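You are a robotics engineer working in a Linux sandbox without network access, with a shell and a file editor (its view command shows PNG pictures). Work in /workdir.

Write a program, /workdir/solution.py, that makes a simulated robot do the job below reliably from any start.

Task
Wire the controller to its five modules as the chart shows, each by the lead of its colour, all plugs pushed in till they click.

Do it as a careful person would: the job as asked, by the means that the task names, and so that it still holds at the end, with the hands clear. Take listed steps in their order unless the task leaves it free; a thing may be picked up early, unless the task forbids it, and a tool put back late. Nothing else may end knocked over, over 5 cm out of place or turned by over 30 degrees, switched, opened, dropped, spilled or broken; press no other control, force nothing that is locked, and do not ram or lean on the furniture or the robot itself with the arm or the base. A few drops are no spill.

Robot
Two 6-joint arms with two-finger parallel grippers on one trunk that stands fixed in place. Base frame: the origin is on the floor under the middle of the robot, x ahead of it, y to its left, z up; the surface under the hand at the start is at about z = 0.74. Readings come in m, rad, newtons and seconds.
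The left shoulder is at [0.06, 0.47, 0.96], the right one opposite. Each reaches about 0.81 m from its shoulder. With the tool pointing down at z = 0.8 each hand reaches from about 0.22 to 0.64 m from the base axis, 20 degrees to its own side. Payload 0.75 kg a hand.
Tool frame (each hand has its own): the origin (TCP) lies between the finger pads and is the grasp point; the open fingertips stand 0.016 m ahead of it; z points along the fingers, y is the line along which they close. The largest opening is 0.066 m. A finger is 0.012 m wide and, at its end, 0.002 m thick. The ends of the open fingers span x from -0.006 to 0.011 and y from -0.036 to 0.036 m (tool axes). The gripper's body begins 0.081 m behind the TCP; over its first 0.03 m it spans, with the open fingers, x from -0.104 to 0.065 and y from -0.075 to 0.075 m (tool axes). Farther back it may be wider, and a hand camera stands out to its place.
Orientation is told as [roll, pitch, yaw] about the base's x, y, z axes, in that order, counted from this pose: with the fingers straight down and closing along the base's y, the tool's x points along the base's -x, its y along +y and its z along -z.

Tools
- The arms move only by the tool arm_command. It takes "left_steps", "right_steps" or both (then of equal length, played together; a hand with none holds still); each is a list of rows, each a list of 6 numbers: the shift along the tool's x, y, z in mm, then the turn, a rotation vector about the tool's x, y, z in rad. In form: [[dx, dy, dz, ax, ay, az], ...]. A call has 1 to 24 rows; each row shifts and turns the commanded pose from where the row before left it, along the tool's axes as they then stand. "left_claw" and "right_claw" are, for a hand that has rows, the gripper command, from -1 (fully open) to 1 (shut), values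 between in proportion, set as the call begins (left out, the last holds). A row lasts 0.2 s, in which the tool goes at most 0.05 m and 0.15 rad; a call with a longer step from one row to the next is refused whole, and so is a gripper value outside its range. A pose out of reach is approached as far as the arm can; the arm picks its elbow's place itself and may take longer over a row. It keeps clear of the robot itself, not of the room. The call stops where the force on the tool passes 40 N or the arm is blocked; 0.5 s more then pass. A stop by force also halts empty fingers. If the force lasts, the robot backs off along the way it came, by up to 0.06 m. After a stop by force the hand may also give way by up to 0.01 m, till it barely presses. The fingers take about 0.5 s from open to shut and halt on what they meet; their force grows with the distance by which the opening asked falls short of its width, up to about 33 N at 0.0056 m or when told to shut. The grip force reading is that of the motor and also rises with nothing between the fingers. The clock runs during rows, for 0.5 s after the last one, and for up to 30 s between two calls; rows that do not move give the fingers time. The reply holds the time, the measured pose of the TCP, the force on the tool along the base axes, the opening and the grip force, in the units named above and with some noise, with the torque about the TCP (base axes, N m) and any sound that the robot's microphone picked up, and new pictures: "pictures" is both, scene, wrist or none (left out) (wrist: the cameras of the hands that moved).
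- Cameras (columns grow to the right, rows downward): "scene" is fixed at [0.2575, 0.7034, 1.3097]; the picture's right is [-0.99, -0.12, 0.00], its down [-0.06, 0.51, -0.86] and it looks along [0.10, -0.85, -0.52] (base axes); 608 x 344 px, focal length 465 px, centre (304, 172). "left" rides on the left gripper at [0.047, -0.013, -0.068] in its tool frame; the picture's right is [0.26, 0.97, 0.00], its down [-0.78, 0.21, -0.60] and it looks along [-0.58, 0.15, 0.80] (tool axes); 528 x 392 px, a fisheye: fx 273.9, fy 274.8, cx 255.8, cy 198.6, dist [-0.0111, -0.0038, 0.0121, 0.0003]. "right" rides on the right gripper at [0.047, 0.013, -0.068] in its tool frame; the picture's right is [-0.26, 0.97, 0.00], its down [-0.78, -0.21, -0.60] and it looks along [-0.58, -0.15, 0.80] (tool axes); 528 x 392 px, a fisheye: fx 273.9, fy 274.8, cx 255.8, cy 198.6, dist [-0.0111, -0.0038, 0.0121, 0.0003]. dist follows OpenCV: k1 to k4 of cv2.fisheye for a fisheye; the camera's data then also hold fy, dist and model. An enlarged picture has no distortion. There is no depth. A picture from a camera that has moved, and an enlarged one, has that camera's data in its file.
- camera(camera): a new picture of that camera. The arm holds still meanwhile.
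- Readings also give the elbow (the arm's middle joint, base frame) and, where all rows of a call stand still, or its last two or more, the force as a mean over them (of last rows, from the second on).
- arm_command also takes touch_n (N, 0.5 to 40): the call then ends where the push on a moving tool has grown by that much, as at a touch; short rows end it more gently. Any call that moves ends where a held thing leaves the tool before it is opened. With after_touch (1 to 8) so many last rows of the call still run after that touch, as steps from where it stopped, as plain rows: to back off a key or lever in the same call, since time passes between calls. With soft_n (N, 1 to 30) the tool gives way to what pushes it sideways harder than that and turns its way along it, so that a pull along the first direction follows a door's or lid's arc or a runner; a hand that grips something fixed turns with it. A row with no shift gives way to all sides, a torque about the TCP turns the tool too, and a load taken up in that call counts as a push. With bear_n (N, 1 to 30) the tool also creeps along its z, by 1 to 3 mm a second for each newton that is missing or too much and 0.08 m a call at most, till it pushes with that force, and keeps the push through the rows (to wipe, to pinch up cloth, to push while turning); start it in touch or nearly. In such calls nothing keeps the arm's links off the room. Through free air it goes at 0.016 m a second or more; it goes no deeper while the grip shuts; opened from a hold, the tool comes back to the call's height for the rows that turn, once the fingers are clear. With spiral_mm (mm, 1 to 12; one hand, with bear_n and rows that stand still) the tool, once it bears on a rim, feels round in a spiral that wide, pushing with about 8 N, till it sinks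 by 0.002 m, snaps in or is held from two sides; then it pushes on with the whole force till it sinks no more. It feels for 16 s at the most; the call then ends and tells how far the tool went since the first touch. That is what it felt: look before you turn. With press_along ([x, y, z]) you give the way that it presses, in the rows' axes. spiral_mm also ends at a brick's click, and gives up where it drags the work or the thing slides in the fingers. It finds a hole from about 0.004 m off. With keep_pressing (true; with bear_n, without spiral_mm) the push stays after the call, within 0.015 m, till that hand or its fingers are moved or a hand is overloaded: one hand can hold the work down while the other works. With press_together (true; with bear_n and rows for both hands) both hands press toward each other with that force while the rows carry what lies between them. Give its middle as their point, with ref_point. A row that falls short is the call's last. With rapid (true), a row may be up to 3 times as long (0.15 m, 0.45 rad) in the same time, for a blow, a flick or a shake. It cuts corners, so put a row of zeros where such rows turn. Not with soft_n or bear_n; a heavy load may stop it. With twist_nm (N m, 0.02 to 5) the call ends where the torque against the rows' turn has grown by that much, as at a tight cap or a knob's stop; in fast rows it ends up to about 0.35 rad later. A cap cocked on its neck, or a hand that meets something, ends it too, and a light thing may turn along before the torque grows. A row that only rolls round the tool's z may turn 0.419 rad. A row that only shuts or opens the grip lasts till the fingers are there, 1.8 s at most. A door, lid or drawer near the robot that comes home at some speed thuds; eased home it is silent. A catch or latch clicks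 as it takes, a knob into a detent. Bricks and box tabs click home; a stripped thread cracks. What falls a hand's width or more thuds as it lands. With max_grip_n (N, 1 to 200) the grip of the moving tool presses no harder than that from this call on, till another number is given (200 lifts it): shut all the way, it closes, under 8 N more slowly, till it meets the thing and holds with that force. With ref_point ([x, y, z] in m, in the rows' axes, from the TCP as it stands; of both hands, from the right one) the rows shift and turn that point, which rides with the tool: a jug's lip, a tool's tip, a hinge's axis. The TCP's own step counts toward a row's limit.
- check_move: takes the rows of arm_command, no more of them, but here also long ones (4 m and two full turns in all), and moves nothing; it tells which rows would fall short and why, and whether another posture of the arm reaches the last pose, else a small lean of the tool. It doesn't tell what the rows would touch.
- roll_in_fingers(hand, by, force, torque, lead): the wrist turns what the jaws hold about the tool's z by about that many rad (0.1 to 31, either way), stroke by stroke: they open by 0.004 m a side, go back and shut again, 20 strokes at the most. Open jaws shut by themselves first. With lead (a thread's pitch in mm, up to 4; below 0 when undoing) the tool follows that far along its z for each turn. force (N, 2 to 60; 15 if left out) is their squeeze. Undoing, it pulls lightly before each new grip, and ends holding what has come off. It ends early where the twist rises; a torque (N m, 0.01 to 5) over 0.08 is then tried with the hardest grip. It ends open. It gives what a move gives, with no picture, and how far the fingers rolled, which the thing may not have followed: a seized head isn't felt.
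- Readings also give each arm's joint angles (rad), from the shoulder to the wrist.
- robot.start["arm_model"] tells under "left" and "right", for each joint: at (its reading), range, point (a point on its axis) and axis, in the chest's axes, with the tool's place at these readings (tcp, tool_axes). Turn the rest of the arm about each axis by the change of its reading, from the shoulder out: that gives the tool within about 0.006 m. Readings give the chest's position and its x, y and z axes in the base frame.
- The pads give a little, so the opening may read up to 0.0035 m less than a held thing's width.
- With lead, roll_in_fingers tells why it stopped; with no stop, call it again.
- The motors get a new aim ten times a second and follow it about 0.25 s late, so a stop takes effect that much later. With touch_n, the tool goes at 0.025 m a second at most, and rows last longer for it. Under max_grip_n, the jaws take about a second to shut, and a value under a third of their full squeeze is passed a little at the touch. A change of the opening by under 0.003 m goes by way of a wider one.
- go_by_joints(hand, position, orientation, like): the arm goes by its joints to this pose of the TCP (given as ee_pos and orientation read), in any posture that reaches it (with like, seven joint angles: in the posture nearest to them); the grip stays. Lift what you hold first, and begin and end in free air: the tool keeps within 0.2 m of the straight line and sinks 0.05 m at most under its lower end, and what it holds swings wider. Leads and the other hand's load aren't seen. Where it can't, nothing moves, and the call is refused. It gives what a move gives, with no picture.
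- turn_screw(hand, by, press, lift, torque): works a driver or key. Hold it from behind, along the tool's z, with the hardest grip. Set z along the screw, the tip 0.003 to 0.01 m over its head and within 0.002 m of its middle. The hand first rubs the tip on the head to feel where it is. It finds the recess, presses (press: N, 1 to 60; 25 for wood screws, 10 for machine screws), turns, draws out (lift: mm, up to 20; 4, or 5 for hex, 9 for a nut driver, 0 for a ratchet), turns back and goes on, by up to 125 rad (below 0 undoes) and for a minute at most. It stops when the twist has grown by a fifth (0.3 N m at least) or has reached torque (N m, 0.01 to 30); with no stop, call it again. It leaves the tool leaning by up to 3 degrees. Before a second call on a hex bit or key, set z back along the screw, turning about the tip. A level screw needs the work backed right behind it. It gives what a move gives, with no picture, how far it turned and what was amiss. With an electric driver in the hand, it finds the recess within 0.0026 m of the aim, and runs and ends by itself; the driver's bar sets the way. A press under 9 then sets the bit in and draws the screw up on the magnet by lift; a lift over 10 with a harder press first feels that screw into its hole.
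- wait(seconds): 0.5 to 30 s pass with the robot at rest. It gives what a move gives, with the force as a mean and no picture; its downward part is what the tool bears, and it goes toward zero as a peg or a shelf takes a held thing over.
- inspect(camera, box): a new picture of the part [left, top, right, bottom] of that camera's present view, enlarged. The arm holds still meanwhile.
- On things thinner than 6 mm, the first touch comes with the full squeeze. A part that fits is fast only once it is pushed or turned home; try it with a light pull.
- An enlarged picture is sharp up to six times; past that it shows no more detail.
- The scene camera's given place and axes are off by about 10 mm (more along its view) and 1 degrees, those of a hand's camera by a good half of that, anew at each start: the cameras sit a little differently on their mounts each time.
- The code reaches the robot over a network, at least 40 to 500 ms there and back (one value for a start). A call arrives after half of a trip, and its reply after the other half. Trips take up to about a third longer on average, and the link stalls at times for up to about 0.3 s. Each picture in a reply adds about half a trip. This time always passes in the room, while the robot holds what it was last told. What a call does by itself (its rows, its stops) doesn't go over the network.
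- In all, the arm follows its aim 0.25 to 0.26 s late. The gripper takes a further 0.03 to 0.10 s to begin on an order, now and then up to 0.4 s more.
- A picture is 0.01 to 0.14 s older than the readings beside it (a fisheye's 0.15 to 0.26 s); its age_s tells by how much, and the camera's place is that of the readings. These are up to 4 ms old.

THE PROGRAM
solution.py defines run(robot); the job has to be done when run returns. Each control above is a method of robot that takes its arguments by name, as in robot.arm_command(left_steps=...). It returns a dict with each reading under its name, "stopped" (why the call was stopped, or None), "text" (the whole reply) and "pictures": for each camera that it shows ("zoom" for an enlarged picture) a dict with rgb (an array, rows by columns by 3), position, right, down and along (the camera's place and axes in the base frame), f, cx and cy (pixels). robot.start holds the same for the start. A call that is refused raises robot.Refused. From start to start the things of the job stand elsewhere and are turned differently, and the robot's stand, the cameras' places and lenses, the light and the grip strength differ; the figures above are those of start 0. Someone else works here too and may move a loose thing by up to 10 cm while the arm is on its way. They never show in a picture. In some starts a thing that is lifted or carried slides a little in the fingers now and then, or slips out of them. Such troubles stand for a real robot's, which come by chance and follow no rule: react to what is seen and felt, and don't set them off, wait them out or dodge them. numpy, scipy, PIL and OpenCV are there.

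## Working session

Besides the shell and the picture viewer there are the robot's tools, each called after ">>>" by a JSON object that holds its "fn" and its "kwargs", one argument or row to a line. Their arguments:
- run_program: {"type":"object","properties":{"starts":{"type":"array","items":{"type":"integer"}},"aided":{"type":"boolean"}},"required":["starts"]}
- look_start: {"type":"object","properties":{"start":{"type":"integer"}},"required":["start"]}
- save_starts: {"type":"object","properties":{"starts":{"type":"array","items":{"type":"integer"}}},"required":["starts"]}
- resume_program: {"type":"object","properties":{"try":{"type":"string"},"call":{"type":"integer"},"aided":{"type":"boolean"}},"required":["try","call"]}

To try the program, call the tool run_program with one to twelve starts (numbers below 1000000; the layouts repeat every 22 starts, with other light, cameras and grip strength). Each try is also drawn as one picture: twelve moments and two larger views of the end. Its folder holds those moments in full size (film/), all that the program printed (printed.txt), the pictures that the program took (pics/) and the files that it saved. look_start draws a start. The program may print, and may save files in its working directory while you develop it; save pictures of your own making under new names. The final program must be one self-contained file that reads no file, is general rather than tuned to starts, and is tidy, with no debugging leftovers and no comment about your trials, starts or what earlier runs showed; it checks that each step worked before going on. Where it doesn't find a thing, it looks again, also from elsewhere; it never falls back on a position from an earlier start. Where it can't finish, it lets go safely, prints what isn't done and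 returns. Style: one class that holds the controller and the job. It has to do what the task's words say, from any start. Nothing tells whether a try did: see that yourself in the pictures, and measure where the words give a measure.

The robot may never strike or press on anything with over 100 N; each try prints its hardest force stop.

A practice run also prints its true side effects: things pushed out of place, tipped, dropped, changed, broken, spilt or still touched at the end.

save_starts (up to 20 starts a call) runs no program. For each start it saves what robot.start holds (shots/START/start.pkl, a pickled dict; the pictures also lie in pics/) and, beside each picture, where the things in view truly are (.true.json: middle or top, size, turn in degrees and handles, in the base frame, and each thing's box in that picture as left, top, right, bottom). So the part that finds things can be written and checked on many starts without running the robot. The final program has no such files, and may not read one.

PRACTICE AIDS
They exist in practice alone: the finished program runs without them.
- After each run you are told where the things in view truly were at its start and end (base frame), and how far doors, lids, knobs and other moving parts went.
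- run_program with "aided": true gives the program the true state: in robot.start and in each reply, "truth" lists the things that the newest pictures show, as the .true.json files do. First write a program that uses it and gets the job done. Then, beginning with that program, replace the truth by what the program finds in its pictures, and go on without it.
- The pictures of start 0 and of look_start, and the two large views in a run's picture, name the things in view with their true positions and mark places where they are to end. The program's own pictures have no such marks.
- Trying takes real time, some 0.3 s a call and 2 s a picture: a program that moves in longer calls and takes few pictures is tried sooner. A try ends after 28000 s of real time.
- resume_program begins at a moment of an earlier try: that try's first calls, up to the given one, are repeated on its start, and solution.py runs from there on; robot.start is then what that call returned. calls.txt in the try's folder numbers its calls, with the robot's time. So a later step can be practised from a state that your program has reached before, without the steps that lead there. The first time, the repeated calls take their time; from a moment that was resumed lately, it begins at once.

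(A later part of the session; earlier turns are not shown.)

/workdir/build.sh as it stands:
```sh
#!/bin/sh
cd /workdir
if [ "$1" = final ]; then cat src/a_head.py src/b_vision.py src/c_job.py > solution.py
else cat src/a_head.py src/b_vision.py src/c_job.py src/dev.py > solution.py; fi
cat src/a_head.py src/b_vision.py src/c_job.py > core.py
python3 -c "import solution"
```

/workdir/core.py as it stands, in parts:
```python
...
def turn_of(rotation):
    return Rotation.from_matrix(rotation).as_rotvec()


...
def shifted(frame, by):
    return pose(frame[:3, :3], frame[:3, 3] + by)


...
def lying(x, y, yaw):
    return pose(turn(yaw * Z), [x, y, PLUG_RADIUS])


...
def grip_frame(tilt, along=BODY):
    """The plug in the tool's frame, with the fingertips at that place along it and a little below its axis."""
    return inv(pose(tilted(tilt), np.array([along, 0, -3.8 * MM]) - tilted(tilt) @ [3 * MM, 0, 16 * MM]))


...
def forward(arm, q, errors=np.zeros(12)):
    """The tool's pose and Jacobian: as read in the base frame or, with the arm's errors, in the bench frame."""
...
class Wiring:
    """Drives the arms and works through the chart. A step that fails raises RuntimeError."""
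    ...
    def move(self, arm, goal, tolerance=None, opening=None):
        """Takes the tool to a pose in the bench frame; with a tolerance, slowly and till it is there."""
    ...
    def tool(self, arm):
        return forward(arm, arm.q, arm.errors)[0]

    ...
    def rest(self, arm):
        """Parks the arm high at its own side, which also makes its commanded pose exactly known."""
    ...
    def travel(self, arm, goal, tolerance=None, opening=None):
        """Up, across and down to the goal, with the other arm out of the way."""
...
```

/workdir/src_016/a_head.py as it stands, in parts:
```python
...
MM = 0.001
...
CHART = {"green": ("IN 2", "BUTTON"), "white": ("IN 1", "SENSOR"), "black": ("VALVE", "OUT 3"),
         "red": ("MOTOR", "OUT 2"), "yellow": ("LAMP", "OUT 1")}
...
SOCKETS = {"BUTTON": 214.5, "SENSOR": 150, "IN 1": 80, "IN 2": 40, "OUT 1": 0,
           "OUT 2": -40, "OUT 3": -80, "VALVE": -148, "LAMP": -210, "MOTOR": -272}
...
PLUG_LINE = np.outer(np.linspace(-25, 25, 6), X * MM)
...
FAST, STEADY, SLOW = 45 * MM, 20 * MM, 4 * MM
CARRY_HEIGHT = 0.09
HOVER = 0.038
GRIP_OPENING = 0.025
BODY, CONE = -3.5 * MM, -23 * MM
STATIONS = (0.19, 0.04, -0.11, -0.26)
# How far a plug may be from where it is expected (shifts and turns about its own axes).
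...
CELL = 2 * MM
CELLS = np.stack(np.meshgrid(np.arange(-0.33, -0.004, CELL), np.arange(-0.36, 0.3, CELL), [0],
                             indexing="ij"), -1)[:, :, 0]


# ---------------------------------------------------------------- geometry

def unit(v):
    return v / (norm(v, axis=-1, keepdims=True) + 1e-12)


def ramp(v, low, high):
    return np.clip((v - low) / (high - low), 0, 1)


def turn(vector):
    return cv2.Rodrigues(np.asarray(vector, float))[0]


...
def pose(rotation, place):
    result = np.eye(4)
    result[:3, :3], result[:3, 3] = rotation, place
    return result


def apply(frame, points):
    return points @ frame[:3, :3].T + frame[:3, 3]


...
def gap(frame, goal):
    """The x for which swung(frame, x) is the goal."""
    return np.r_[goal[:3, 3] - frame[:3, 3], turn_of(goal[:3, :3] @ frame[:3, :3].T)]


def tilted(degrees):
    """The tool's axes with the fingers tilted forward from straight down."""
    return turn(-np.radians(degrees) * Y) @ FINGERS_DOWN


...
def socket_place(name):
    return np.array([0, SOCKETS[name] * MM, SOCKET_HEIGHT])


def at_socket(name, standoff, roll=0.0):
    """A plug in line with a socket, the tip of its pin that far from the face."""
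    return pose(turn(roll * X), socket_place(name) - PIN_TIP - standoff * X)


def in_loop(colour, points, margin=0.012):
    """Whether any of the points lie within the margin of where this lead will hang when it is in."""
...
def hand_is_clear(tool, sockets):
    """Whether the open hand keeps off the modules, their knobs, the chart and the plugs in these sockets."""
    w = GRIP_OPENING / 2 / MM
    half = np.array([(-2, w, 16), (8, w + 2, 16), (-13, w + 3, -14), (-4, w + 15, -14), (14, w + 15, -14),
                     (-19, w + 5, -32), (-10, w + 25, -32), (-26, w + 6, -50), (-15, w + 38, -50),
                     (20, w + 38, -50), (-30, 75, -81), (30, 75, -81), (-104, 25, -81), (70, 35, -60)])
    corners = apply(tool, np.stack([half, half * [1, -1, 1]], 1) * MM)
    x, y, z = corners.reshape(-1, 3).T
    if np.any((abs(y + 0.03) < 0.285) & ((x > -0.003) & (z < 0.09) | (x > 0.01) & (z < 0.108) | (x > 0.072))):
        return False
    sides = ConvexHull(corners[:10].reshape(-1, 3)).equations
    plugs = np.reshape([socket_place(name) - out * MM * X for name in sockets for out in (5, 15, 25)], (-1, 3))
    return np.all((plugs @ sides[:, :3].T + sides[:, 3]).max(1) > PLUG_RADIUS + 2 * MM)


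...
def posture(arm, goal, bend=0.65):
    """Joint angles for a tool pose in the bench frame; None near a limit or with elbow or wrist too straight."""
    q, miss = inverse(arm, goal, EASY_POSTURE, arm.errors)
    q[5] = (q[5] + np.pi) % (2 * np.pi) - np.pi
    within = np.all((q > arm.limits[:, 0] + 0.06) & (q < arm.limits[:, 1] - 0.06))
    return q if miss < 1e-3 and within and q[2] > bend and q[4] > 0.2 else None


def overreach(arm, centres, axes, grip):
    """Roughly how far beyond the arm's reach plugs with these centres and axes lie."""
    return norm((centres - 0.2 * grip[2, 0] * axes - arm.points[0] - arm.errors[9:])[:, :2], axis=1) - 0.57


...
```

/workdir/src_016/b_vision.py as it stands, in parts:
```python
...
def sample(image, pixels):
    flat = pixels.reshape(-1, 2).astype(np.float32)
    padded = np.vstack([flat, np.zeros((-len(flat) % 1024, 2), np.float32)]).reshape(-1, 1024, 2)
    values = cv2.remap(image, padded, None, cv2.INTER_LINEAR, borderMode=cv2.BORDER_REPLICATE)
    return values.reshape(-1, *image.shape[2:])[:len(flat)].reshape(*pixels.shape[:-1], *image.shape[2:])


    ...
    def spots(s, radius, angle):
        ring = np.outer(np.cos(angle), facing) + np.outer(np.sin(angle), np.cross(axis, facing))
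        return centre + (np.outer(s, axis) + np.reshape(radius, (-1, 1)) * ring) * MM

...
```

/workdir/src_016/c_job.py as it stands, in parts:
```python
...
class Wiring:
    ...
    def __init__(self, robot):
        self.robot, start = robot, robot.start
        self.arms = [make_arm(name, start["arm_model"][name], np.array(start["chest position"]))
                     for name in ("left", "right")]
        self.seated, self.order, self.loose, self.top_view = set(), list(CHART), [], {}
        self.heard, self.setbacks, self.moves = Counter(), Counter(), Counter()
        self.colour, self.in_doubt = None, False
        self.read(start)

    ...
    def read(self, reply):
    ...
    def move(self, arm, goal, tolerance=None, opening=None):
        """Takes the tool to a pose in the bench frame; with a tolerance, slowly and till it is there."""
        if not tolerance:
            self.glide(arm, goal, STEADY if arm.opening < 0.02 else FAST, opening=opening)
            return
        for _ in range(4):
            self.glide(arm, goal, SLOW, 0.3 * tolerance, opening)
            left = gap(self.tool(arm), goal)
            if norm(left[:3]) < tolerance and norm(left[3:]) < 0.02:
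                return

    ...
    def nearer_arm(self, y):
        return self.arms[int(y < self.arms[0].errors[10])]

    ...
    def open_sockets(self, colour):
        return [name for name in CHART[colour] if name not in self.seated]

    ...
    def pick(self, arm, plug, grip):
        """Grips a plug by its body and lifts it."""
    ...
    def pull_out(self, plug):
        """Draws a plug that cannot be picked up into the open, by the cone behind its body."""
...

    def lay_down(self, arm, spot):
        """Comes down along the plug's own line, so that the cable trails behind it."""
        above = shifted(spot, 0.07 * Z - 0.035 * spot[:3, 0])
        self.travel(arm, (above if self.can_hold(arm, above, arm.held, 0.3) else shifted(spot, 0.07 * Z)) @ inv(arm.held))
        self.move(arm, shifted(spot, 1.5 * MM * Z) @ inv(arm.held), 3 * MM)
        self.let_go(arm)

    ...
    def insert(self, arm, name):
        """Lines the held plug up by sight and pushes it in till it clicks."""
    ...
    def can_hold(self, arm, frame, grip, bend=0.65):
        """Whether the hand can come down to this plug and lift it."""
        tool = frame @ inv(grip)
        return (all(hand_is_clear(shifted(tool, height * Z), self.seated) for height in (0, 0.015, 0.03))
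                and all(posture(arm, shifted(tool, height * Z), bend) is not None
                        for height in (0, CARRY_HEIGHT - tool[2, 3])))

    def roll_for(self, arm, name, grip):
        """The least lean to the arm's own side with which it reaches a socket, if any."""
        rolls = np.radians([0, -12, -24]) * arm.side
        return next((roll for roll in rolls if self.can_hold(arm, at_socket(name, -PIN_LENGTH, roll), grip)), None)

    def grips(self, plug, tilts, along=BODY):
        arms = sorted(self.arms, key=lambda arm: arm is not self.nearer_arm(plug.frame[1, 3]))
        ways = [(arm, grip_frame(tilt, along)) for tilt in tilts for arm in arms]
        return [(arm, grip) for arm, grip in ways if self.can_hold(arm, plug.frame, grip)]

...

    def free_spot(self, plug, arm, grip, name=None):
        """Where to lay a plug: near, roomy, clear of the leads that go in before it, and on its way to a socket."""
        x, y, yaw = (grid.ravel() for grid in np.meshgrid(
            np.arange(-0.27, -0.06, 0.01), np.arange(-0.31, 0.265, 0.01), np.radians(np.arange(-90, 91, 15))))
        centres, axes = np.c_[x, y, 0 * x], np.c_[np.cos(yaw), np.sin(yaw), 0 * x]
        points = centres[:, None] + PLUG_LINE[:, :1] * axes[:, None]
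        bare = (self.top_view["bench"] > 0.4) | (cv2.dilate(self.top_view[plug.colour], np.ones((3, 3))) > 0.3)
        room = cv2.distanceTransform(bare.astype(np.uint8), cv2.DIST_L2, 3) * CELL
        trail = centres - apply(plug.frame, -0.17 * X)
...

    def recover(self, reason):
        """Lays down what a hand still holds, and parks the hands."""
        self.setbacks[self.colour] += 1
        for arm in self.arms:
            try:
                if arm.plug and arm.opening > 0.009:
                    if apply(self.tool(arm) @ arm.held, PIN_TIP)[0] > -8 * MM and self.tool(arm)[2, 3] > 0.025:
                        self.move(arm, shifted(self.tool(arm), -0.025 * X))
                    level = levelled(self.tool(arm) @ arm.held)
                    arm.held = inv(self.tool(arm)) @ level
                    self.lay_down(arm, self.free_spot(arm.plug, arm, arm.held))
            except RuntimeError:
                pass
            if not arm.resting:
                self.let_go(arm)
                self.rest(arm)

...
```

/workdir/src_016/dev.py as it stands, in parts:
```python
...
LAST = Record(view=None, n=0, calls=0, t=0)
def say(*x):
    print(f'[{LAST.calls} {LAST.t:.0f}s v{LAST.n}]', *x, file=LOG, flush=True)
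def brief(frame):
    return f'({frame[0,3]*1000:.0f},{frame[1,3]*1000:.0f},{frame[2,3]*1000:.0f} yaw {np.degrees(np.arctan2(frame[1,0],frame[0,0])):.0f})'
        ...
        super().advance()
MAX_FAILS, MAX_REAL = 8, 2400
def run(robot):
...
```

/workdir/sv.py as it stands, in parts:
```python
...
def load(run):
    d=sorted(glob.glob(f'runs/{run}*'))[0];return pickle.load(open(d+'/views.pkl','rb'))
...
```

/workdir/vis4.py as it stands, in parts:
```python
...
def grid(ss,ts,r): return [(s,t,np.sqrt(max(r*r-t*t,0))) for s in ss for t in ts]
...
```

View /workdir/tmp/m.png

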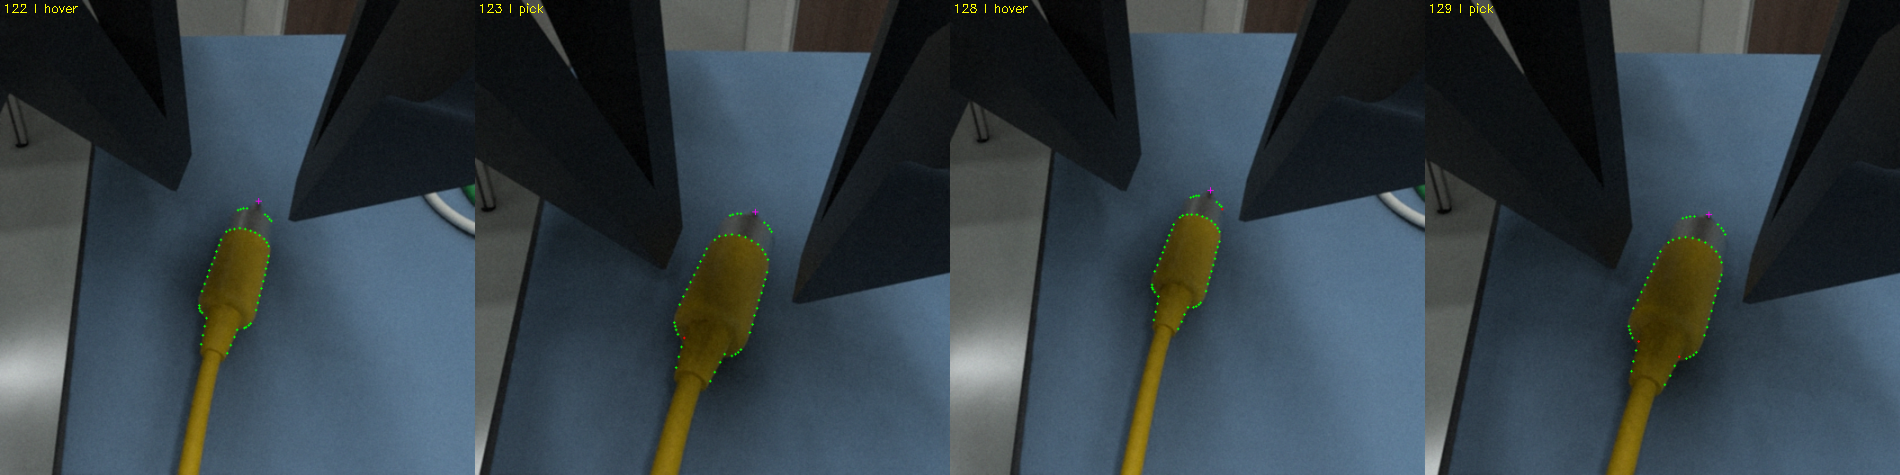

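```bash
cd /workdir && cat core.py > solution.py && cat >> solution.py <<'EOF'
def run(robot):
    job=Wiring(robot)
    for a in job.arms: job.rest(a)
    arm=job.arms[0]; arm.errors[9:]=[-0.523,0,-0.74]
    def ask(goal):
        s=inv(job.tool(arm))@goal
        return robot.check_move(left_steps=[list(np.r_[s[:3,3]*1000,turn_of(s[:3,:3])])])['text']
    job.travel(arm,shifted(lying(-0.276,0.235,np.radians(62)),0.06*Z)@inv(grip_frame(20)))
    print(ask(lying(-0.276,0.235,np.radians(62))@inv(grip_frame(20)))[:500])
    import re
    for y in (0.35,0.235,0.12,0.0):
        for x in (-0.31,-0.29,-0.27,-0.25,-0.23):
            out=[]
            for yaw in (-60,0,60):
                t=ask(lying(x,y,np.radians(yaw))@inv(grip_frame(20)))
                out.append('short' if 'short' in t and 'no row' not in t.lower() else 'ok')
            print(y,x,out,file=open('map.txt','a'))
            print(t,file=open('texts.txt','a'))
    job.move(arm,shifted(lying(-0.276,0.235,np.radians(62)),0.004*Z)@inv(grip_frame(20)),0.001)
    print(job.tool(arm)[:3,3], forward(arm,arm.aim)[0][:3,3], robot.wait(seconds=0.5)['text'][:400])
EOF
```

```text
(no output)
```

>>> {"fn": "run_program", "kwargs": {
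  "starts": [1]
}}

```text
start 1: the program ran to its end; ended at 41 s after 69 calls; force stops 0; side effects: none; picture: runs/017_start1/film.png
truly, at the start (base frame, m): green lead middle [0.325, 0.248, 0.743]; green plug middle [0.442, 0.254, 0.747], turned -107.0 degrees; green plug middle [0.426, 0.202, 0.747], turned -107.0 degrees; white lead middle [0.341, 0.014, 0.743]; white plug middle [0.452, 0.044, 0.747], turned -88.0 degrees; white plug middle [0.453, -0.01, 0.747], turned -88.0 degrees; black lead middle [0.378, -0.131, 0.743]; black plug middle [0.466, -0.056, 0.747], turned -63.0 degrees; black plug middle [0.49, -0.104, 0.747], turned -63.0 degrees; yellow lead middle [0.27, 0.353, 0.743]; yellow plug middle [0.383, 0.333, 0.747], turned -114.0 degrees; yellow plug middle [0.362, 0.283, 0.747], turned -114.0 degrees; red lead middle [0.359, 0.168, 0.743]; red plug middle [0.472, 0.145, 0.747], turned -115.0 degrees; red plug middle [0.449, 0.096, 0.747], turned -115.0 degrees; divider disc middle [0.348, -0.28, 0.747], turned -90.0 degrees
truly, at the end (base frame, m): green lead middle [0.325, 0.248, 0.743]; green plug middle [0.442, 0.254, 0.747], turned -107.0 degrees; green plug middle [0.426, 0.202, 0.747], turned -107.0 degrees; white lead middle [0.341, 0.014, 0.743]; white plug middle [0.452, 0.044, 0.747], turned -88.0 degrees; white plug middle [0.453, -0.01, 0.747], turned -88.0 degrees; black lead middle [0.378, -0.131, 0.743]; black plug middle [0.466, -0.056, 0.747], turned -63.0 degrees; black plug middle [0.49, -0.104, 0.747], turned -63.0 degrees; yellow lead middle [0.27, 0.353, 0.743]; yellow plug middle [0.383, 0.333, 0.747], turned -114.0 degrees; yellow plug middle [0.362, 0.283, 0.747], turned -114.0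 degrees; red lead middle [0.359, 0.168, 0.743]; red plug middle [0.472, 0.145, 0.747], turned -115.0 degrees; red plug middle [0.449, 0.096, 0.747], turned -115.0 degrees; lamp core middle [0.343, -0.355, 0.752], turned -90.0 degrees
left hand would fall short: row 1 (row 1: the arm would meet the robot's body; short by 0.042 m and 0.0 rad; no clear posture reaches the last pose from here; it does with the tool turned by [-0.087, 0.244, 0.052] rad about the base axes)
[-0.27880053  0.23150002  0.06489949] [0.24667287 0.2288549  0.76431213] time_s: 40.8
left_ee_pos: [0.2441, 0.2317, 0.8047]
left_orientation: [0.001, -0.356, 1.086]
left_contact_force: [0.3, -0.3, 2.2]
left_mean force: [0.64, -0.36, 1.84]
left_torque: [0.08, 0.0, 0.01]
left_opening: 0.066
left_gripper_force: 0.1
left_joint angles: [1.103, 0.316, 0.0, 2.154, -0.365, 0.918, 2.447]
left_elbow: [0.1281, 0.336, 1.2269]
right_ee_pos: [0.2995, -0.38, 1.0449]
right_orientation
```

```bash
cd /workdir && cat runs/017_start1/map.txt; sort runs/017_start1/texts.txt | uniq -c | cut -c1-200 | head -30; python3 -c "
import pickle
for n in range(22):
    s=pickle.load(open(f'shots/{n}/start.pkl','rb'));print(n,s['chest position'],s['arm_model']['left']['point'][1],end='; ')
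"
```

```text
0.35 -0.31 ['short', 'short', 'short']
0.35 -0.29 ['short', 'short', 'short']
0.35 -0.27 ['short', 'short', 'short']
0.35 -0.25 ['short', 'ok', 'ok']
0.35 -0.23 ['short', 'ok', 'ok']
0.235 -0.31 ['short', 'short', 'short']
0.235 -0.29 ['short', 'short', 'short']
0.235 -0.27 ['short', 'short', 'short']
0.235 -0.25 ['short', 'ok', 'ok']
0.235 -0.23 ['short', 'ok', 'ok']
0.12 -0.31 ['short', 'short', 'short']
0.12 -0.29 ['short', 'short', 'short']
0.12 -0.27 ['short', 'short', 'short']
0.12 -0.25 ['ok', 'ok', 'ok']
0.12 -0.23 ['ok', 'ok', 'ok']
0.0 -0.31 ['short', 'short', 'short']
0.0 -0.29 ['short', 'short', 'short']
0.0 -0.27 ['short', 'short', 'short']
0.0 -0.25 ['ok', 'ok', 'ok']
0.0 -0.23 ['ok', 'ok', 'ok']
      8 every row is in reach
      1 left hand would fall short: row 1 (row 1: the arm would meet the robot's body; short by 0.042 m and 0.017 rad; no clear posture reaches the last pose from here; it does with the tool turned by
      1 left hand would fall short: row 1 (row 1: the arm would meet the robot's body; short by 0.047 m and 0.035 rad; no clear posture reaches the last pose from here; it does with the tool turned by
      1 left hand would fall short: row 1 (row 1: the arm would meet the robot's body; short by 0.057 m and 0.035 rad; no clear posture reaches the last pose from here)
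      1 left hand would fall short: row 1 (row 1: the arm would meet the robot's body; short by 0.088 m and 0.017 rad; no clear posture reaches the last pose from here; it does with the tool turned by
      1 left hand would fall short: row 1 (row 1: the arm would meet the robot's body; short by 0.089 m and 0.035 rad; no clear posture reaches the last pose from here; it does with the tool turned by
      1 left hand would fall short: row 1 (row 1: the arm would meet the robot's body; short by 0.1 m and 0.017 rad; no clear posture reaches the last pose from here; it does with the tool turned by [
      1 left hand would fall short: row 1 (row 1: the arm would meet the robot's body; short by 0.103 m and 0.017 rad; no clear posture reaches the last pose from here; it does with the tool turned by
      1 left hand would fall short: row 1 (row 1: the arm would meet the robot's body; short by 0.11 m and 0.017 rad; no clear posture reaches the last pose from here)
      1 left hand would fall short: row 1 (row 1: the arm would meet the robot's body; short by 0.114 m and 0.017 rad; no clear posture reaches the last pose from here)
      1 left hand would fall short: row 1 (row 1: the arm would meet the robot's body; short by 0.158 m and 0.017 rad; no clear posture reaches the last pose from here; it does with the tool turned by
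      1 left hand would fall short: row 1 (row 1: the arm would meet the robot's body; short by 0.187 m and 0.017 rad; no clear posture reaches the last pose from here; it does with the tool turned by
      1 left hand would fall short: row 1 (row 1: the arm would meet the robot's body; short by 0.205 m and 0.035 rad; no clear posture reaches the last pose from here)
0 [-0.0, -0.0, 0.96] [0.06, 0.47, 0.0]; 1 [-0.0, 0.0, 0.96] [0.06, 0.47, 0.0]; 2 [-0.0001, -0.0, 0.9599] [0.06, 0.47, 0.0]; 3 [0.0002, -0.0, 0.9601] [0.06, 0.47, 0.0]; 4 [0.0001, -0.0001, 0.9602] [0.06, 0.47, 0.0]; 5 [0.0, -0.0001, 0.9599] [0.06, 0.47, 0.0]; 6 [-0.0, 0.0, 0.96] [0.06, 0.47, 0.0]; 7 [0.0001, -0.0001, 0.96] [0.06, 0.47, 0.0]; 8 [-0.0003, 0.0, 0.96] [0.06, 0.47, 0.0]; 9 [0.0001, -0.0, 0.9601] [0.06, 0.47, 0.0]; 10 [-0.0001, -0.0001, 0.9599] [0.06, 0.47, 0.0]; 11 [-0.0002, 0.0002, 0.9601] [0.06, 0.47, 0.0]; 12 [0.0001, 0.0, 0.9599] [0.06, 0.47, 0.0]; 13 [-0.0, 0.0, 0.96] [0.06, 0.47, 0.0]; 14 [0.0001, -0.0, 0.96] [0.06, 0.47, 0.0]; 15 [-0.0001, 0.0, 0.9601] [0.06, 0.47, 0.0]; 16 [-0.0002, 0.0, 0.96] [0.06, 0.47, 0.0]; 17 [-0.0, 0.0, 0.9599] [0.06, 0.47, 0.0]; 18 [-0.0, -0.0, 0.9601] [0.06, 0.47, 0.0]; 19 [0.0001, 0.0, 0.96] [0.06, 0.47, 0.0]; 20 [-0.0001, -0.0, 0.9598] [0.06, 0.47, 0.0]; 21 [0.0, 0.0, 0.9599] [0.06, 0.47, 0.0]; 
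```

View /workdir/runs/017_start1/film.png

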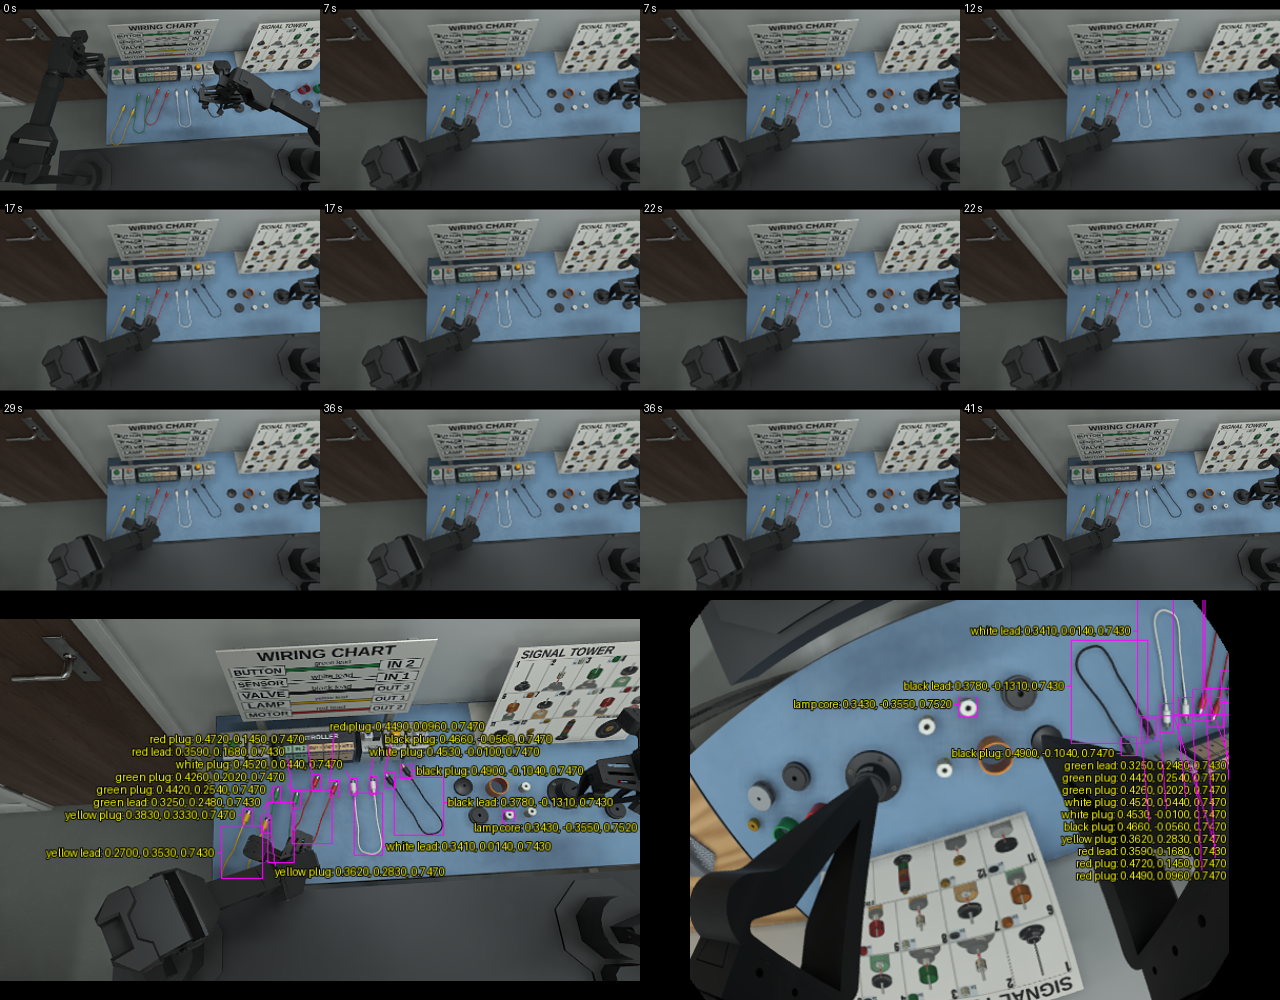

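```bash
cd /workdir && python3 - <<'EOF'
import re
p='src/a_head.py';s=open(p).read()
s=s.replace('''    """Whether the open hand keeps off the modules, their knobs, the chart and the plugs in these sockets."""''','''    """Whether the open hand keeps off the robot's stand, the modules, the chart and the plugs in these sockets."""''')
s=s.replace('''    if np.any((abs(y + 0.03) < 0.285) & ((x > -0.003) & (z < 0.09) | (x > 0.01) & (z < 0.108) | (x > 0.072))):
        return False''','''    modules = (abs(y + 0.03) < 0.285) & ((x > -0.003) & (z < 0.09) | (x > 0.01) & (z < 0.108) | (x > 0.072))
    if np.any(modules | (x < -0.342)):
        return False''')
s=s.replace('''CARRY_HEIGHT = 0.09
''','''CARRY_HEIGHT, HANGING_HEIGHT = 0.09, 0.54
''')
s=s.replace('''def overreach(''','''def aloft(arm, place):
    """A tool pose at a high place, with the fingers turned and tilted outward as far as needed; or None."""
    outward = np.arctan2(*(place - arm.points[0] - arm.errors[9:])[1::-1])
    least = int(20 + 80 * max(place[2] - 0.1, 0))
    poses = (pose(turn(part * outward * Z) @ tilted(tilt), place)
             for part in (0.3, 0.6, 1) for tilt in range(least, least + 35, 8))
    return next((tool for tool in poses if posture(arm, tool, 0.4) is not None), None)


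def overreach(''')
open(p,'w').write(s)

p='src/c_job.py';s=open(p).read()
s=s.replace('''        self.heard, self.setbacks, self.moves = Counter(), Counter(), Counter()
        self.colour, self.in_doubt = None, False''','''        self.heard, self.setbacks = Counter(), Counter()
        self.colour, self.on_top, self.in_doubt = None, None, False''')
s=s.replace('''    def lay_down(self, arm, spot):''','''    def draw_clear(self, arm, plug, landing):
        """Lifts the held plug till its lead hangs free of all others, then lets the far plug down on the landing."""
        middle = np.mean([plug.frame[:3, 3], *self.partner(plug)], 0) - 0.1 * plug.frame[:3, 0]
        foot, end = np.array([np.clip(middle[0], -0.24, -0.15), middle[1], 0]), landing[:3, 3] * [1, 1, 0]
        way = [foot + height * Z for height in np.linspace(0.18, HANGING_HEIGHT, 4)]
        way += [end - back * landing[:3, 0] + height * Z for back, height in ((0, HANGING_HEIGHT), (0, 0.47), (0.16, 0.31))]
        for place in way:
            tool = aloft(arm, place)
            if tool is None:
                raise RuntimeError("the lead cannot be lifted clear")
            self.move(arm, tool)
        self.on_top = plug.colour

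    def lay_down(self, arm, spot):''')
a=s.index('    def free_spot(');b=s.index('    def recover(')
s=s[:a]+'''    def spots(self, colour, name, partner, cost):
        """Places to lay a plug, best first: cheap, roomy, near its partner and on the way to its socket."""
        points = SPOTS[:, None] + PLUG_LINE[:, :1] * SPOT_AXES[:, None]
        bare = (self.top_view["bench"] > 0.4) | (cv2.dilate(self.top_view[colour], np.ones((3, 3))) > 0.3)
        room = cv2.distanceTransform(bare.astype(np.uint8), cv2.DIST_L2, 3) * CELL
        cost += 0.1 * ramp(sample(room, (points[:, 1:-1, 1::-1] - CELLS[0, 0, 1::-1]) / CELL).min(1), 0.03, 0.002)
        for other in self.loose:
            if other.colour != colour:
                distance = norm(points[:, :, None, :2] - apply(other.frame, PLUG_LINE)[:, :2], axis=-1).min((1, 2))
                cost += 0.3 * ramp(distance, 0.04, 0.016)
        for place in partner:
            distance = norm(SPOTS - place, axis=1)
            cost += 2 * np.maximum(distance - 0.3, 0) + 5 * np.maximum(0.07 - distance, 0)
        if name:
            taker = min((arm for arm in self.arms if self.roll_for(arm, name, grip_frame(20)) is not None),
                        key=lambda arm: arm is not self.nearer_arm(SOCKETS[name] * MM), default=self.arms[0])
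            cost += 0.45 * abs(SPOTS[:, 1] - SOCKETS[name] * MM)
            cost += 10 * np.maximum(overreach(taker, SPOTS, SPOT_AXES, grip_frame(20)) + 0.015, 0)
        return (lying(*SPOTS[best, :2], SPOT_YAWS[best]) for best in np.argsort(cost)[:1500])

    def free_spot(self, plug, arm, grip, name, partner):
        """Where to lay the held plug, so that its cable trails behind it."""
        trail = SPOTS - apply(plug.frame, -0.17 * X)
        cost = (0.4 * norm(SPOTS - plug.frame[:3, 3], axis=1) + 0.4 * np.maximum(0.17 - norm(trail, axis=1), 0)
                + 0.12 * (1 - (unit(trail) * SPOT_AXES).sum(1)) + 0.01 * abs(SPOT_YAWS)
                + 10 * np.maximum(overreach(arm, SPOTS, SPOT_AXES, grip), 0))
        for spot in self.spots(plug.colour, name, partner, cost):
            if self.can_hold(arm, spot, grip):
                return spot
        raise RuntimeError("there is no room for the plug")

    def landing(self, colour, arm, name, partner):
        """Where to let down the far plug of a hanging lead: beside the held one, on the side of its socket."""
        side = 2 * CHART[colour].index(name) - 1
        cost = (0.1 * abs(SPOT_YAWS - side * 0.7) + 0.5 * abs(SPOTS[:, 0] + 0.16)
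                + 2 * np.maximum(0.08 - side * (SPOTS[:, 1] - partner[1]), 0) + 2 * np.maximum(SPOTS[:, 1] - 0.22, 0)
                + 10 * np.maximum(overreach(arm, SPOTS, SPOT_AXES, grip_frame(0)) - 0.1, 0))
        for spot in self.spots(colour, name, [partner], cost):
            if all(aloft(arm, spot[:3, 3] * [1, 1, 0] + height * Z) is not None for height in (HANGING_HEIGHT, 0.47)):
                return spot
        raise RuntimeError("there is no room for the lead")

    def plan(self):
        """Orders the leads: those that are in or begun first, the rest so that the fewest plugs get covered."""
        covered = [(plug.colour, colour) for plug in self.loose for colour in CHART
                   if in_loop(colour, apply(plug.frame, PLUG_LINE))]

        def trouble(order):
            return ([(len(self.open_sockets(colour)) > 0, self.setbacks[colour] // 6, len(self.open_sockets(colour)),
                      colour != self.on_top) for colour in order],
                    sum(order.index(over) < order.index(under) for under, over in covered))

        self.order = min(itertools.permutations(CHART), key=trouble)

    def next_plug(self):
        """The plug to handle now and its socket."""
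        self.plan()
        self.colour = next(colour for colour in self.order if self.open_sockets(colour))
        sockets = self.open_sockets(self.colour)
        plugs = sorted((plug for plug in self.loose if plug.colour == self.colour), key=lambda plug: plug.frame[1, 3])
        if not plugs:
            self.in_doubt |= self.setbacks[self.colour] % 3 == 1
            raise RuntimeError(f"no {self.colour} plug was found")
        if len(plugs) == 1:
            return plugs[0], min(sockets, key=lambda name: abs(SOCKETS[name] * MM - plugs[0].frame[1, 3]))

        def strain(end):
            if self.on_top != self.colour:
                direct = [grip[2, 0] for _, grip in self.direct(self.grips(plugs[end], TILTS), sockets[end])]
                return abs(min(direct, default=1) - 0.3) - 3 * plugs[end].score + 0.05 * end * (self.colour == "white")
            span = socket_place(sockets[end]) - plugs[1 - end].frame[:3, 3]
            return (max(norm(span) - 0.3, 0.01 * norm(span)) + 10 * max(0.025 - span[1] * (2 * end - 1), 0)
                    + 5 * max(0.055 - norm((span - 0.08 * X)[:2]), 0))

        end = sorted((0, 1), key=strain)[self.setbacks[self.colour] // 3 % 2]
        return plugs[end], sockets[end]

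    def direct(self, ways, name):
        """Those ways to grip a plug with which the hand also gets to the socket."""
        return [(arm, grip) for arm, grip in ways if 0.2 < grip[2, 0] < 0.5 and self.roll_for(arm, name, grip) is not None]

    def handle(self, plug, name):
        """Puts a plug into its socket or, failing that, where the next attempt is easier."""
        setbacks = self.setbacks[plug.colour]
        ways = self.grips(plug, TILTS)
        if not ways or setbacks % 3 == 2:
            self.setbacks[plug.colour] += 1
            self.pull_out(plug)
            return
        others = [other for other in self.open_sockets(plug.colour) if other != name and self.on_top != plug.colour]
        partner = [] if others else self.partner(plug)
        drags = any(norm(place - socket_place(name)) > 0.37 and norm(place - plug.frame[:3, 3]) < 0.2 for place in partner)
        direct = [] if drags else self.direct(ways, name)
        arm, grip = (direct or ways)[min(setbacks // 3, len(direct or ways) - 1)]
        spot = at_socket(name, 0) if direct else self.free_spot(plug, arm, grip, name, partner)
        landings = [self.landing(plug.colour, arm, other, spot[:3, 3]) for other in others]
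        self.pick(arm, plug, grip)
        for landing in landings:
            self.draw_clear(arm, plug, landing)
        if direct:
            self.insert(arm, name)
            self.setbacks[plug.colour] = 0
        else:
            self.lay_down(arm, spot)

'''+s[b:]
s=s.replace("self.free_spot(arm.plug, arm, arm.held))","self.free_spot(arm.plug, arm, arm.held, None, self.partner(arm.plug)))")
open(p,'w').write(s)
p='src/a_head.py';s=open(p).read()
s=s.replace('''STATIONS = ''','''TILTS = (20, 28, 16, 36, 8, 45, 0, -15, -30)
STATIONS = ''')
s=s.replace('''                             indexing="ij"), -1)[:, :, 0]
''','''                             indexing="ij"), -1)[:, :, 0]
# Places and headings in which a plug may be laid down.
SPOT_X, SPOT_Y, SPOT_YAWS = (grid.ravel() for grid in np.meshgrid(
    np.arange(-0.25, -0.06, 0.01), np.arange(-0.3, 0.255, 0.01), np.radians(np.arange(-90, 91, 15))))
SPOTS, SPOT_AXES = np.c_[SPOT_X, SPOT_Y, 0 * SPOT_X], np.c_[np.cos(SPOT_YAWS), np.sin(SPOT_YAWS), 0 * SPOT_X]
''')
open(p,'w').write(s)
p='src/dev.py';s=open(p).read()
s=s.replace('''    def lay_down(self''','''    lifting = False
    def draw_clear(self, arm, plug, landing):
        say('  LIFT', brief(landing)); self.lifting = FILM
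        try: super().draw_clear(arm, plug, landing)
        finally: self.lifting = False
    def lay_down(self''')
s=s.replace('''        left = gap(self.tool(arm), goal)
''','''        left = gap(self.tool(arm), goal)
        if self.lifting: self.robot.camera(camera='scene'); LAST.calls += 1; say('   aloft', brief(goal), round(np.degrees(np.arccos(-goal[2, 2]))), left[:3] * 1000, LAST.reply[arm.name + '_contact_force'])
''')
s=s.replace("MAX_FAILS, MAX_REAL = 8, 2400","MAX_FAILS, MAX_REAL, FILM = 5, 2400, True")
open(p,'w').write(s)
EOF
sh build.sh; cat t29.py | head -50
```

```text
# offline planning test on the true layouts
import pickle,numpy as np,time,sys
from core import *
L=pickle.load(open('tmp/layouts.pkl','rb'))
FIX={20:0.14,21:0.09,17:-0.01}
class R: pass
for s,(y0,T) in L.items():
    y0=FIX.get(s,y0);r=R();r.start=pickle.load(open(f'shots/{s}/start.pkl','rb'));w=Wiring(r)
    for a in w.arms: a.errors[9:]=[-0.523,-y0,-0.74]
    w.loose=[Record(colour=t['name'].split()[0],frame=lying(t['centre'][0]-0.523,t['centre'][1]-y0,np.radians(t['yaw']+90)),score=1) for t in T if 'plug' in t['name']]
    w.top_view={n:np.full(CELLS.shape[:2],float(n=='bench')) for n in ['bench',*CHART]}
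    out=[];t0=time.time();b=lambda f:f'({f[0,3]*1000:.0f},{f[1,3]*1000:.0f},{np.degrees(np.arctan2(f[1,0],f[0,0])):.0f})'
    def pick(arm,plug,grip): arm.plug=plug;w.tilt=round(np.degrees(np.arcsin(grip[2,0])))
    def insert(arm,name): w.seated.add(name);w.loose=[p for p in w.loose if p is not arm.plug];out.append(name.replace(' ','')[:4]+('' if w.tilt==20 else f'/{w.tilt}'))
    def lay(arm,spot): out.append(f'{arm.plug.colour[0]}{b(arm.plug.frame)}>{b(spot)}');arm.plug.frame=spot
    def pull(plug): out.append('PULL'+plug.colour[0]+b(plug.frame));plug.frame=shifted(plug.frame,-0.05*plug.frame[:3,0])
    w.pick,w.insert,w.lay_down,w.pull_out=pick,insert,lay,pull
    try:
        for _ in range(25):
            if len(w.seated)==10: break
            w.handle(*w.next_plug())
    except RuntimeError as e: out.append(str(e))
    print(s,y0,' '.join(out),f'{time.time()-t0:.0f}s')
```

```bash
cd /workdir && python3 - <<'EOF'
p='src/c_job.py';s=open(p).read()
s=s.replace('''                return abs(min(direct, default=1) - 0.3) - 3 * plugs[end].score + 0.05 * end * (self.colour == "white")''','''                inner = self.nearer_arm(plugs[end].frame[1, 3]) is self.arms[end]
                return abs(min(direct, default=1) - 0.3) + 0.1 * inner - 3 * plugs[end].score''')
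open(p,'w').write(s)
s=open('t29.py').read()
s=s.replace("    w.pick,","""    def clear(arm,plug,landing):
        Wiring.draw_clear(w,arm,plug,landing)
        for p in w.loose:
            if p.colour==plug.colour and p is not plug: p.frame=landing
        out.append(f'|{plug.colour[0]}{arm.name[0]}^{b(landing)}')
    w.move=lambda *a: None; w.draw_clear=clear
    w.pick,""").replace("{b(arm.plug.frame)}>",">")
open('t29.py','w').write(s)
EOF
sh build.sh; time python3 t29.py
```

```text
0 0.04 |wr^(-240,120,45) w>(-210,50,60) SENS IN1 |br^(-170,-70,45) VALV OUT3 |rl^(-160,-160,-45) OUT2 MOTO |yl^(-160,-160,-45) OUT1 LAMP |gl^(-160,40,-45) BUTT IN2 4s
1 0.14 |gl^(-160,40,-45) BUTT IN2 |wl^(-230,170,45) IN1 SENS |br^(-160,-70,45) VALV OUT3 |rl^(-160,-260,-45) OUT2 MOTO |yl^(-160,-210,-45) y>(-140,0,-60) LAMP OUT1 3s
2 0.09 |wl^(-160,-10,-45) SENS IN1 |br^(-160,-60,45) VALV OUT3 |rl^(-160,-210,-45) OUT2 MOTO |yl^(-160,-210,-45) OUT1 LAMP |gl^(-160,40,-45) BUTT IN2 3s
3 -0.01 |wr^(-220,160,45) IN1/28 SENS |br^(-220,-70,45) VALV OUT3 |rr^(-160,-40,45) MOTO OUT2 |yl^(-160,-110,-45) OUT1 LAMP |gl^(-160,40,-45) BUTT IN2 3s
4 0.04 |gl^(-180,40,-45) BUTT IN2 |wr^(-240,120,45) w>(-150,40,45) SENS IN1 |br^(-200,-70,45) VALV OUT3 |rr^(-160,-10,45) MOTO OUT2 |yl^(-160,-160,-45) OUT1 LAMP 4s
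5 0.09 |wl^(-160,70,-45) SENS IN1 |br^(-160,-60,45) VALV OUT3 |rl^(-160,-210,-45) OUT2 MOTO |yl^(-160,-210,-45) OUT1 LAMP |gl^(-160,40,-45) BUTT IN2 3s
6 0.09 |wl^(-210,50,-45) SENS IN1 |br^(-160,-60,45) VALV OUT3 |rl^(-160,-210,-45) OUT2 MOTO |yl^(-160,-210,-45) OUT1 LAMP |gl^(-160,40,-45) BUTT IN2 3s
7 0.04 |gl^(-160,40,-45) BUTT IN2 |wr^(-210,110,45) w>(-130,30,60) SENS IN1 |br^(-160,-70,45) VALV OUT3 |rr^(-160,-10,45) MOTO OUT2 |yl^(-160,-160,-45) OUT1 LAMP 3s
8 -0.01 |wr^(-220,160,45) IN1/28 SENS |br^(-160,-70,45) VALV OUT3 |rr^(-160,-40,45) MOTO OUT2 |yl^(-160,-110,-45) OUT1 LAMP |gl^(-160,40,-45) BUTT IN2 3s
9 0.09 |wl^(-210,160,45) IN1 SENS |br^(-160,-60,45) VALV OUT3 |rl^(-160,-210,-45) OUT2 MOTO |yl^(-160,-210,-45) OUT1 LAMP |gl^(-160,210,45) IN2 BUTT 3s
10 -0.01 |gl^(-160,40,-45) BUTT IN2 |wr^(-250,150,45) w>(-120,70,45) w>(-250,150,45) w>(-250,150,45) w>(-250,150,45) w>(-250,150,45) w>(-250,150,45) w>(-250,150,45) w>(-250,150,45) w>(-250,150,45) w>(-250,150,45) w>(-250,150,45) w>(-250,150,45) w>(-250,150,45) w>(-250,150,45) w>(-250,150,45) w>(-250,150,45) w>(-250,150,45) w>(-250,150,45) w>(-250,150,45) w>(-250,150,45) w>(-250,150,45) w>(-250,150,45) w>(-250,150,45) 6s
11 0.04 |gl^(-160,60,-45) BUTT IN2 |wr^(-240,120,45) w>(-160,50,60) SENS IN1 |br^(-200,-70,45) VALV OUT3 |rr^(-160,-10,45) MOTO OUT2 |yl^(-160,-160,-45) OUT1 LAMP 4s
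12 -0.01 |wr^(-220,160,45) IN1/28 SENS |br^(-160,-70,45) VALV OUT3 |rr^(-160,-40,45) MOTO OUT2 |yl^(-160,-110,-45) OUT1 LAMP |gl^(-160,40,-45) BUTT IN2 3s
13 0.04 |gl^(-160,40,-45) BUTT IN2 |wr^(-240,120,45) w>(-160,40,90) SENS IN1 |br^(-160,-70,45) VALV OUT3 |rr^(-160,-10,45) MOTO OUT2 |yl^(-160,-160,-45) OUT1 LAMP 3s
14 0.09 |gl^(-160,40,-45) BUTT IN2 |wl^(-160,70,-45) SENS IN1 |br^(-160,-60,45) VALV OUT3 |rl^(-160,-210,-45) OUT2 MOTO |yl^(-160,-210,-45) OUT1/16 LAMP 3s
15 0.09 |gl^(-160,60,-45) BUTT IN2 |wl^(-160,70,-45) SENS/28 IN1 |br^(-180,-60,45) VALV OUT3 |rl^(-160,-210,-45) OUT2 MOTO |yl^(-160,-210,-45) OUT1 LAMP 3s
16 0.14 |gl^(-160,40,-45) BUTT IN2 |wl^(-220,170,45) IN1 SENS |br^(-210,-70,45) VALV OUT3 |rl^(-160,-260,-45) OUT2 MOTO |yl^(-160,-210,-45) OUT1 LAMP 3s
17 -0.01 |gl^(-190,40,-45) BUTT IN2 |wr^(-210,160,45) w>(-140,80,60) SENS IN1 |br^(-190,-70,45) VALV OUT3 |rr^(-160,-40,45) MOTO OUT2 |yl^(-160,-110,-45) OUT1 LAMP 3s
18 0.09 |gl^(-160,40,-45) BUTT IN2 |wl^(-160,70,-45) SENS IN1 |br^(-160,-60,45) VALV OUT3 |rl^(-160,-210,-45) OUT2 MOTO |yl^(-160,-210,-45) OUT1/16 LAMP 3s
19 -0.01 |wr^(-210,160,45) IN1/28 SENS |br^(-190,-70,45) VALV OUT3 |rr^(-160,-40,45) MOTO OUT2 PULLy(-35,138,-6) |yl^(-160,-110,-45) OUT1 LAMP |gl^(-160,40,-45) BUTT IN2 3s
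20 0.14 |wl^(-220,70,-45) SENS w>(-210,80,-30) IN1/28 |rl^(-160,-170,-45) OUT2 MOTO |br^(-160,-70,45) VALV OUT3 |yl^(-160,-210,-45) OUT1/16 LAMP |gl^(-160,40,-45) BUTT IN2 3s
21 0.09 |gl^(-160,80,-45) BUTT IN2 |wl^(-210,160,45) IN1 SENS |br^(-220,-70,45) VALV OUT3 |rl^(-160,-210,-45) OUT2 MOTO |yl^(-160,-210,-45) OUT1 LAMP 3s
real	1m15.552s
user	1m13.574s
sys	0m2.085s
```

```bash
cd /workdir && cat > ps2.py <<'EOF'
import re,glob,sys,numpy as np,sv
np.set_printoptions(precision=2,suppress=True,linewidth=170)
rows=[]
for run in sys.argv[1:]:
  for f in sorted(glob.glob(f'runs/{run}_*/log.txt')):
    V=sv.load(f[5:-8])[0];cur=None;tip=None
    for l in open(f):
        m=re.search(r'HANDLE (\w+) \(.*\) (.*) \w{5} \d+',l)
        if m: sock=m.group(2);k=0
        if ' line ' in l: tip=np.array(re.search(r'tip \[([^]]*)\]',l).group(1).split(),float);cur=None
        if ' push ' in l or 'HEARD snap' in l:
            n=int(re.search(r' v(\d+)\]',l).group(1))
            if cur is None: k+=1;cur=dict(run=f[5:-8],sock=sock,k=k,hand=V[n-1].hand,q=V[n-1].q,tip=tip,ok=False,w=[],n=n);rows.append(cur)
            if 'snap' in l: cur['ok']=True
            else: cur['w'].append(np.array(re.search(r'push \[([^]]*)\]',l).group(1).split(),float))
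first=[r for r in rows if r['k']==1]
for lo,hi in ((0,0.8),(0.8,0.95),(0.95,1.1),(1.1,1.3),(1.3,1.6),(1.6,3)):
    g=[r for r in first if lo<=r['q'][2]<hi]
    if g: print(lo,hi,len(g),sum(r['ok'] for r in g),'first step',np.mean([r['w'][0]*[1,1 if r['hand']=='left' else -1,1] for r in g],0),np.std([r['w'][0]*[1,1 if r['hand']=='left' else -1,1] for r in g],0))
for r in first:
    if not r['ok']: print(r['run'],r['n'],r['sock'],r['hand'],r['q'],'tip',r['tip'],*r['w'][:3])
EOF
python3 ps2.py 015 016
```

```text
Traceback (most recent call last):
  File "/workdir/ps2.py", line 13, in <module>
    if cur is None: k+=1;cur=dict(run=f[5:-8],sock=sock,k=k,hand=V[n-1].hand,q=V[n-1].q,tip=tip,ok=False,w=[],n=n);rows.append(cur)
                    ^
NameError: name 'k' is not defined
```

```bash
cd /workdir && python3 ps2.py 016
```

```text
Traceback (most recent call last):
  File "/workdir/ps2.py", line 10, in <module>
    if ' line ' in l: tip=np.array(re.search(r'tip \[([^]]*)\]',l).group(1).split(),float);cur=None
                                   ^^^^^^^^^^^^^^^^^^^^^^^^^^^^^^^^^^^^^
AttributeError: 'NoneType' object has no attribute 'group'
```

```bash
cd /workdir && sed -i "s/if ' line ' in l:/if ' line tip' in l:/" ps2.py && python3 ps2.py 016
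```

```text
0 0.8 4 2 first step [ 2.1  -0.45 -0.25] [0.56 0.21 0.4 ]
0.8 0.95 9 8 first step [ 2.1  -0.61  0.43] [0.78 0.57 0.93]
0.95 1.1 14 10 first step [ 1.85 -0.51  0.33] [0.87 0.59 0.88]
1.1 1.3 8 6 first step [ 1.9   0.01 -0.46] [0.6  0.5  1.06]
1.3 1.6 25 19 first step [ 2.38 -0.4   0.04] [0.78 0.44 0.9 ]
1.6 3 23 23 first step [ 2.6  -0.16 -0.13] [0.91 0.5  0.69]
016_start0 160 IN 2 left [ 0.82  0.84  1.19 -0.32  0.9   0.91] tip [-3.9  0.3 -0.8] [ 0.7  0.7 -2.1] [ 1.3 -2.3 -3.2] [ 1.4 -4.  -3.8]
016_start12 49 IN 1 right [0.85 1.1  0.72 0.11 0.83 0.98] tip [-4.6  0.5 -0.3] [ 1.5  0.6 -0.7] [ 2.5  1.9 -0.7] [ 7.2  2.9 -4.5]
016_start12 81 OUT 3 right [ 0.76  0.81  1.24 -0.21  0.9   1.01] tip [-3.9 -0.3  0.6] [ 1.3 -0.8 -1.7] [ 1.9  1.3 -2.8] [ 2.6  2.4 -5.2]
016_start3 65 SENSOR left [ 0.68  0.75  1.31 -0.08  0.96  0.74] tip [-4.   0.6 -0.2] [ 2.8  0.4 -1.3] [ 3.4 -1.6 -2. ] [ 3.9 -2.1 -2.3]
016_start3 77 IN 1 right [ 1.02  1.02  1.   -0.77  0.53  1.74] tip [-4.3 -0.  -1.1] [0.9 0.1 1.1] [ 4.3  1.4 -0.5] [ 5.4  2.  -1.7]
016_start3 100 IN 1 right [ 1.07  1.05  1.03 -1.17  0.59  2.14] tip [-3.6 -1.  -0.5] [2.9 1.  0.9] [ 8.6 -0.8 -0.3] [10.9 -0.5 -0.4]
016_start3 128 IN 1 left [ 0.89  0.79  1.35 -0.62  0.74  1.32] tip [-4.4  0.9 -0.7] [ 1.2 -1.2 -0.6] [ 1.9 -1.6 -1.4] [ 2.4 -1.9 -2.9]
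016_start3 185 OUT 2 right [ 0.87  0.92  1.03 -0.33  0.97  1.06] tip [-4.9 -0.4 -0.6] [-0.2  0.7 -0.8] [ 0.4  2.1 -4.1] [ 5.1  1.2 -6.4]
016_start4 52 SENSOR left [ 0.62  0.67  1.47 -0.12  0.87  0.61] tip [-4.5  0.6 -0.9] [ 3.3  0.2 -0.1] [ 4.9 -0.4  0.2] [ 5.7 -0.8 -3.6]
016_start4 65 SENSOR left [ 0.62  0.68  1.45 -0.1   0.9   0.59] tip [-4.5  0.1 -0.4] [ 4.2 -0.6  0.5] [ 5.6 -1.   0.6] [ 6.1 -1.   0.3]
016_start4 76 IN 1 left [ 0.83  0.7   1.51 -0.6   0.65  1.17] tip [-3.4  0.  -0.2] [ 1.5  0.1 -1.8] [ 1.7 -1.6 -4.4] [ 2.3 -1.8 -6.2]
016_start4 140 IN 2 right [ 0.96  1.09  0.78 -0.28  0.72  1.28] tip [-5.1 -0.7  0.5] [ 2.8  0.5 -0.3] [ 5.2  1.2 -1.4] [ 7.1  2.4 -4. ]
016_start9 59 OUT 3 right [ 0.87  1.01  0.88 -0.16  0.92  1.  ] tip [-4.2 -0.6 -0.4] [ 0.5  1.9 -1.3] [ 1.3  4.9 -2. ] [ 0.6  4.6 -2.2]
016_start9 72 VALVE right [ 0.84  0.91  1.05 -0.3   1.    1.02] tip [-4.2 -0.2  0.4] [ 1.   2.1 -1.2] [ 1.7  3.1 -2.3] [ 2.7  4.8 -7.2]
016_start9 205 OUT 1 left [ 0.82  0.77  1.37 -0.48  0.75  1.21] tip [-4.4  1.1  0.3] [ 1.  -0.6 -0.5] [ 1.7 -1.2 -2.2] [ 6.6 -0.9 -5.4]
```

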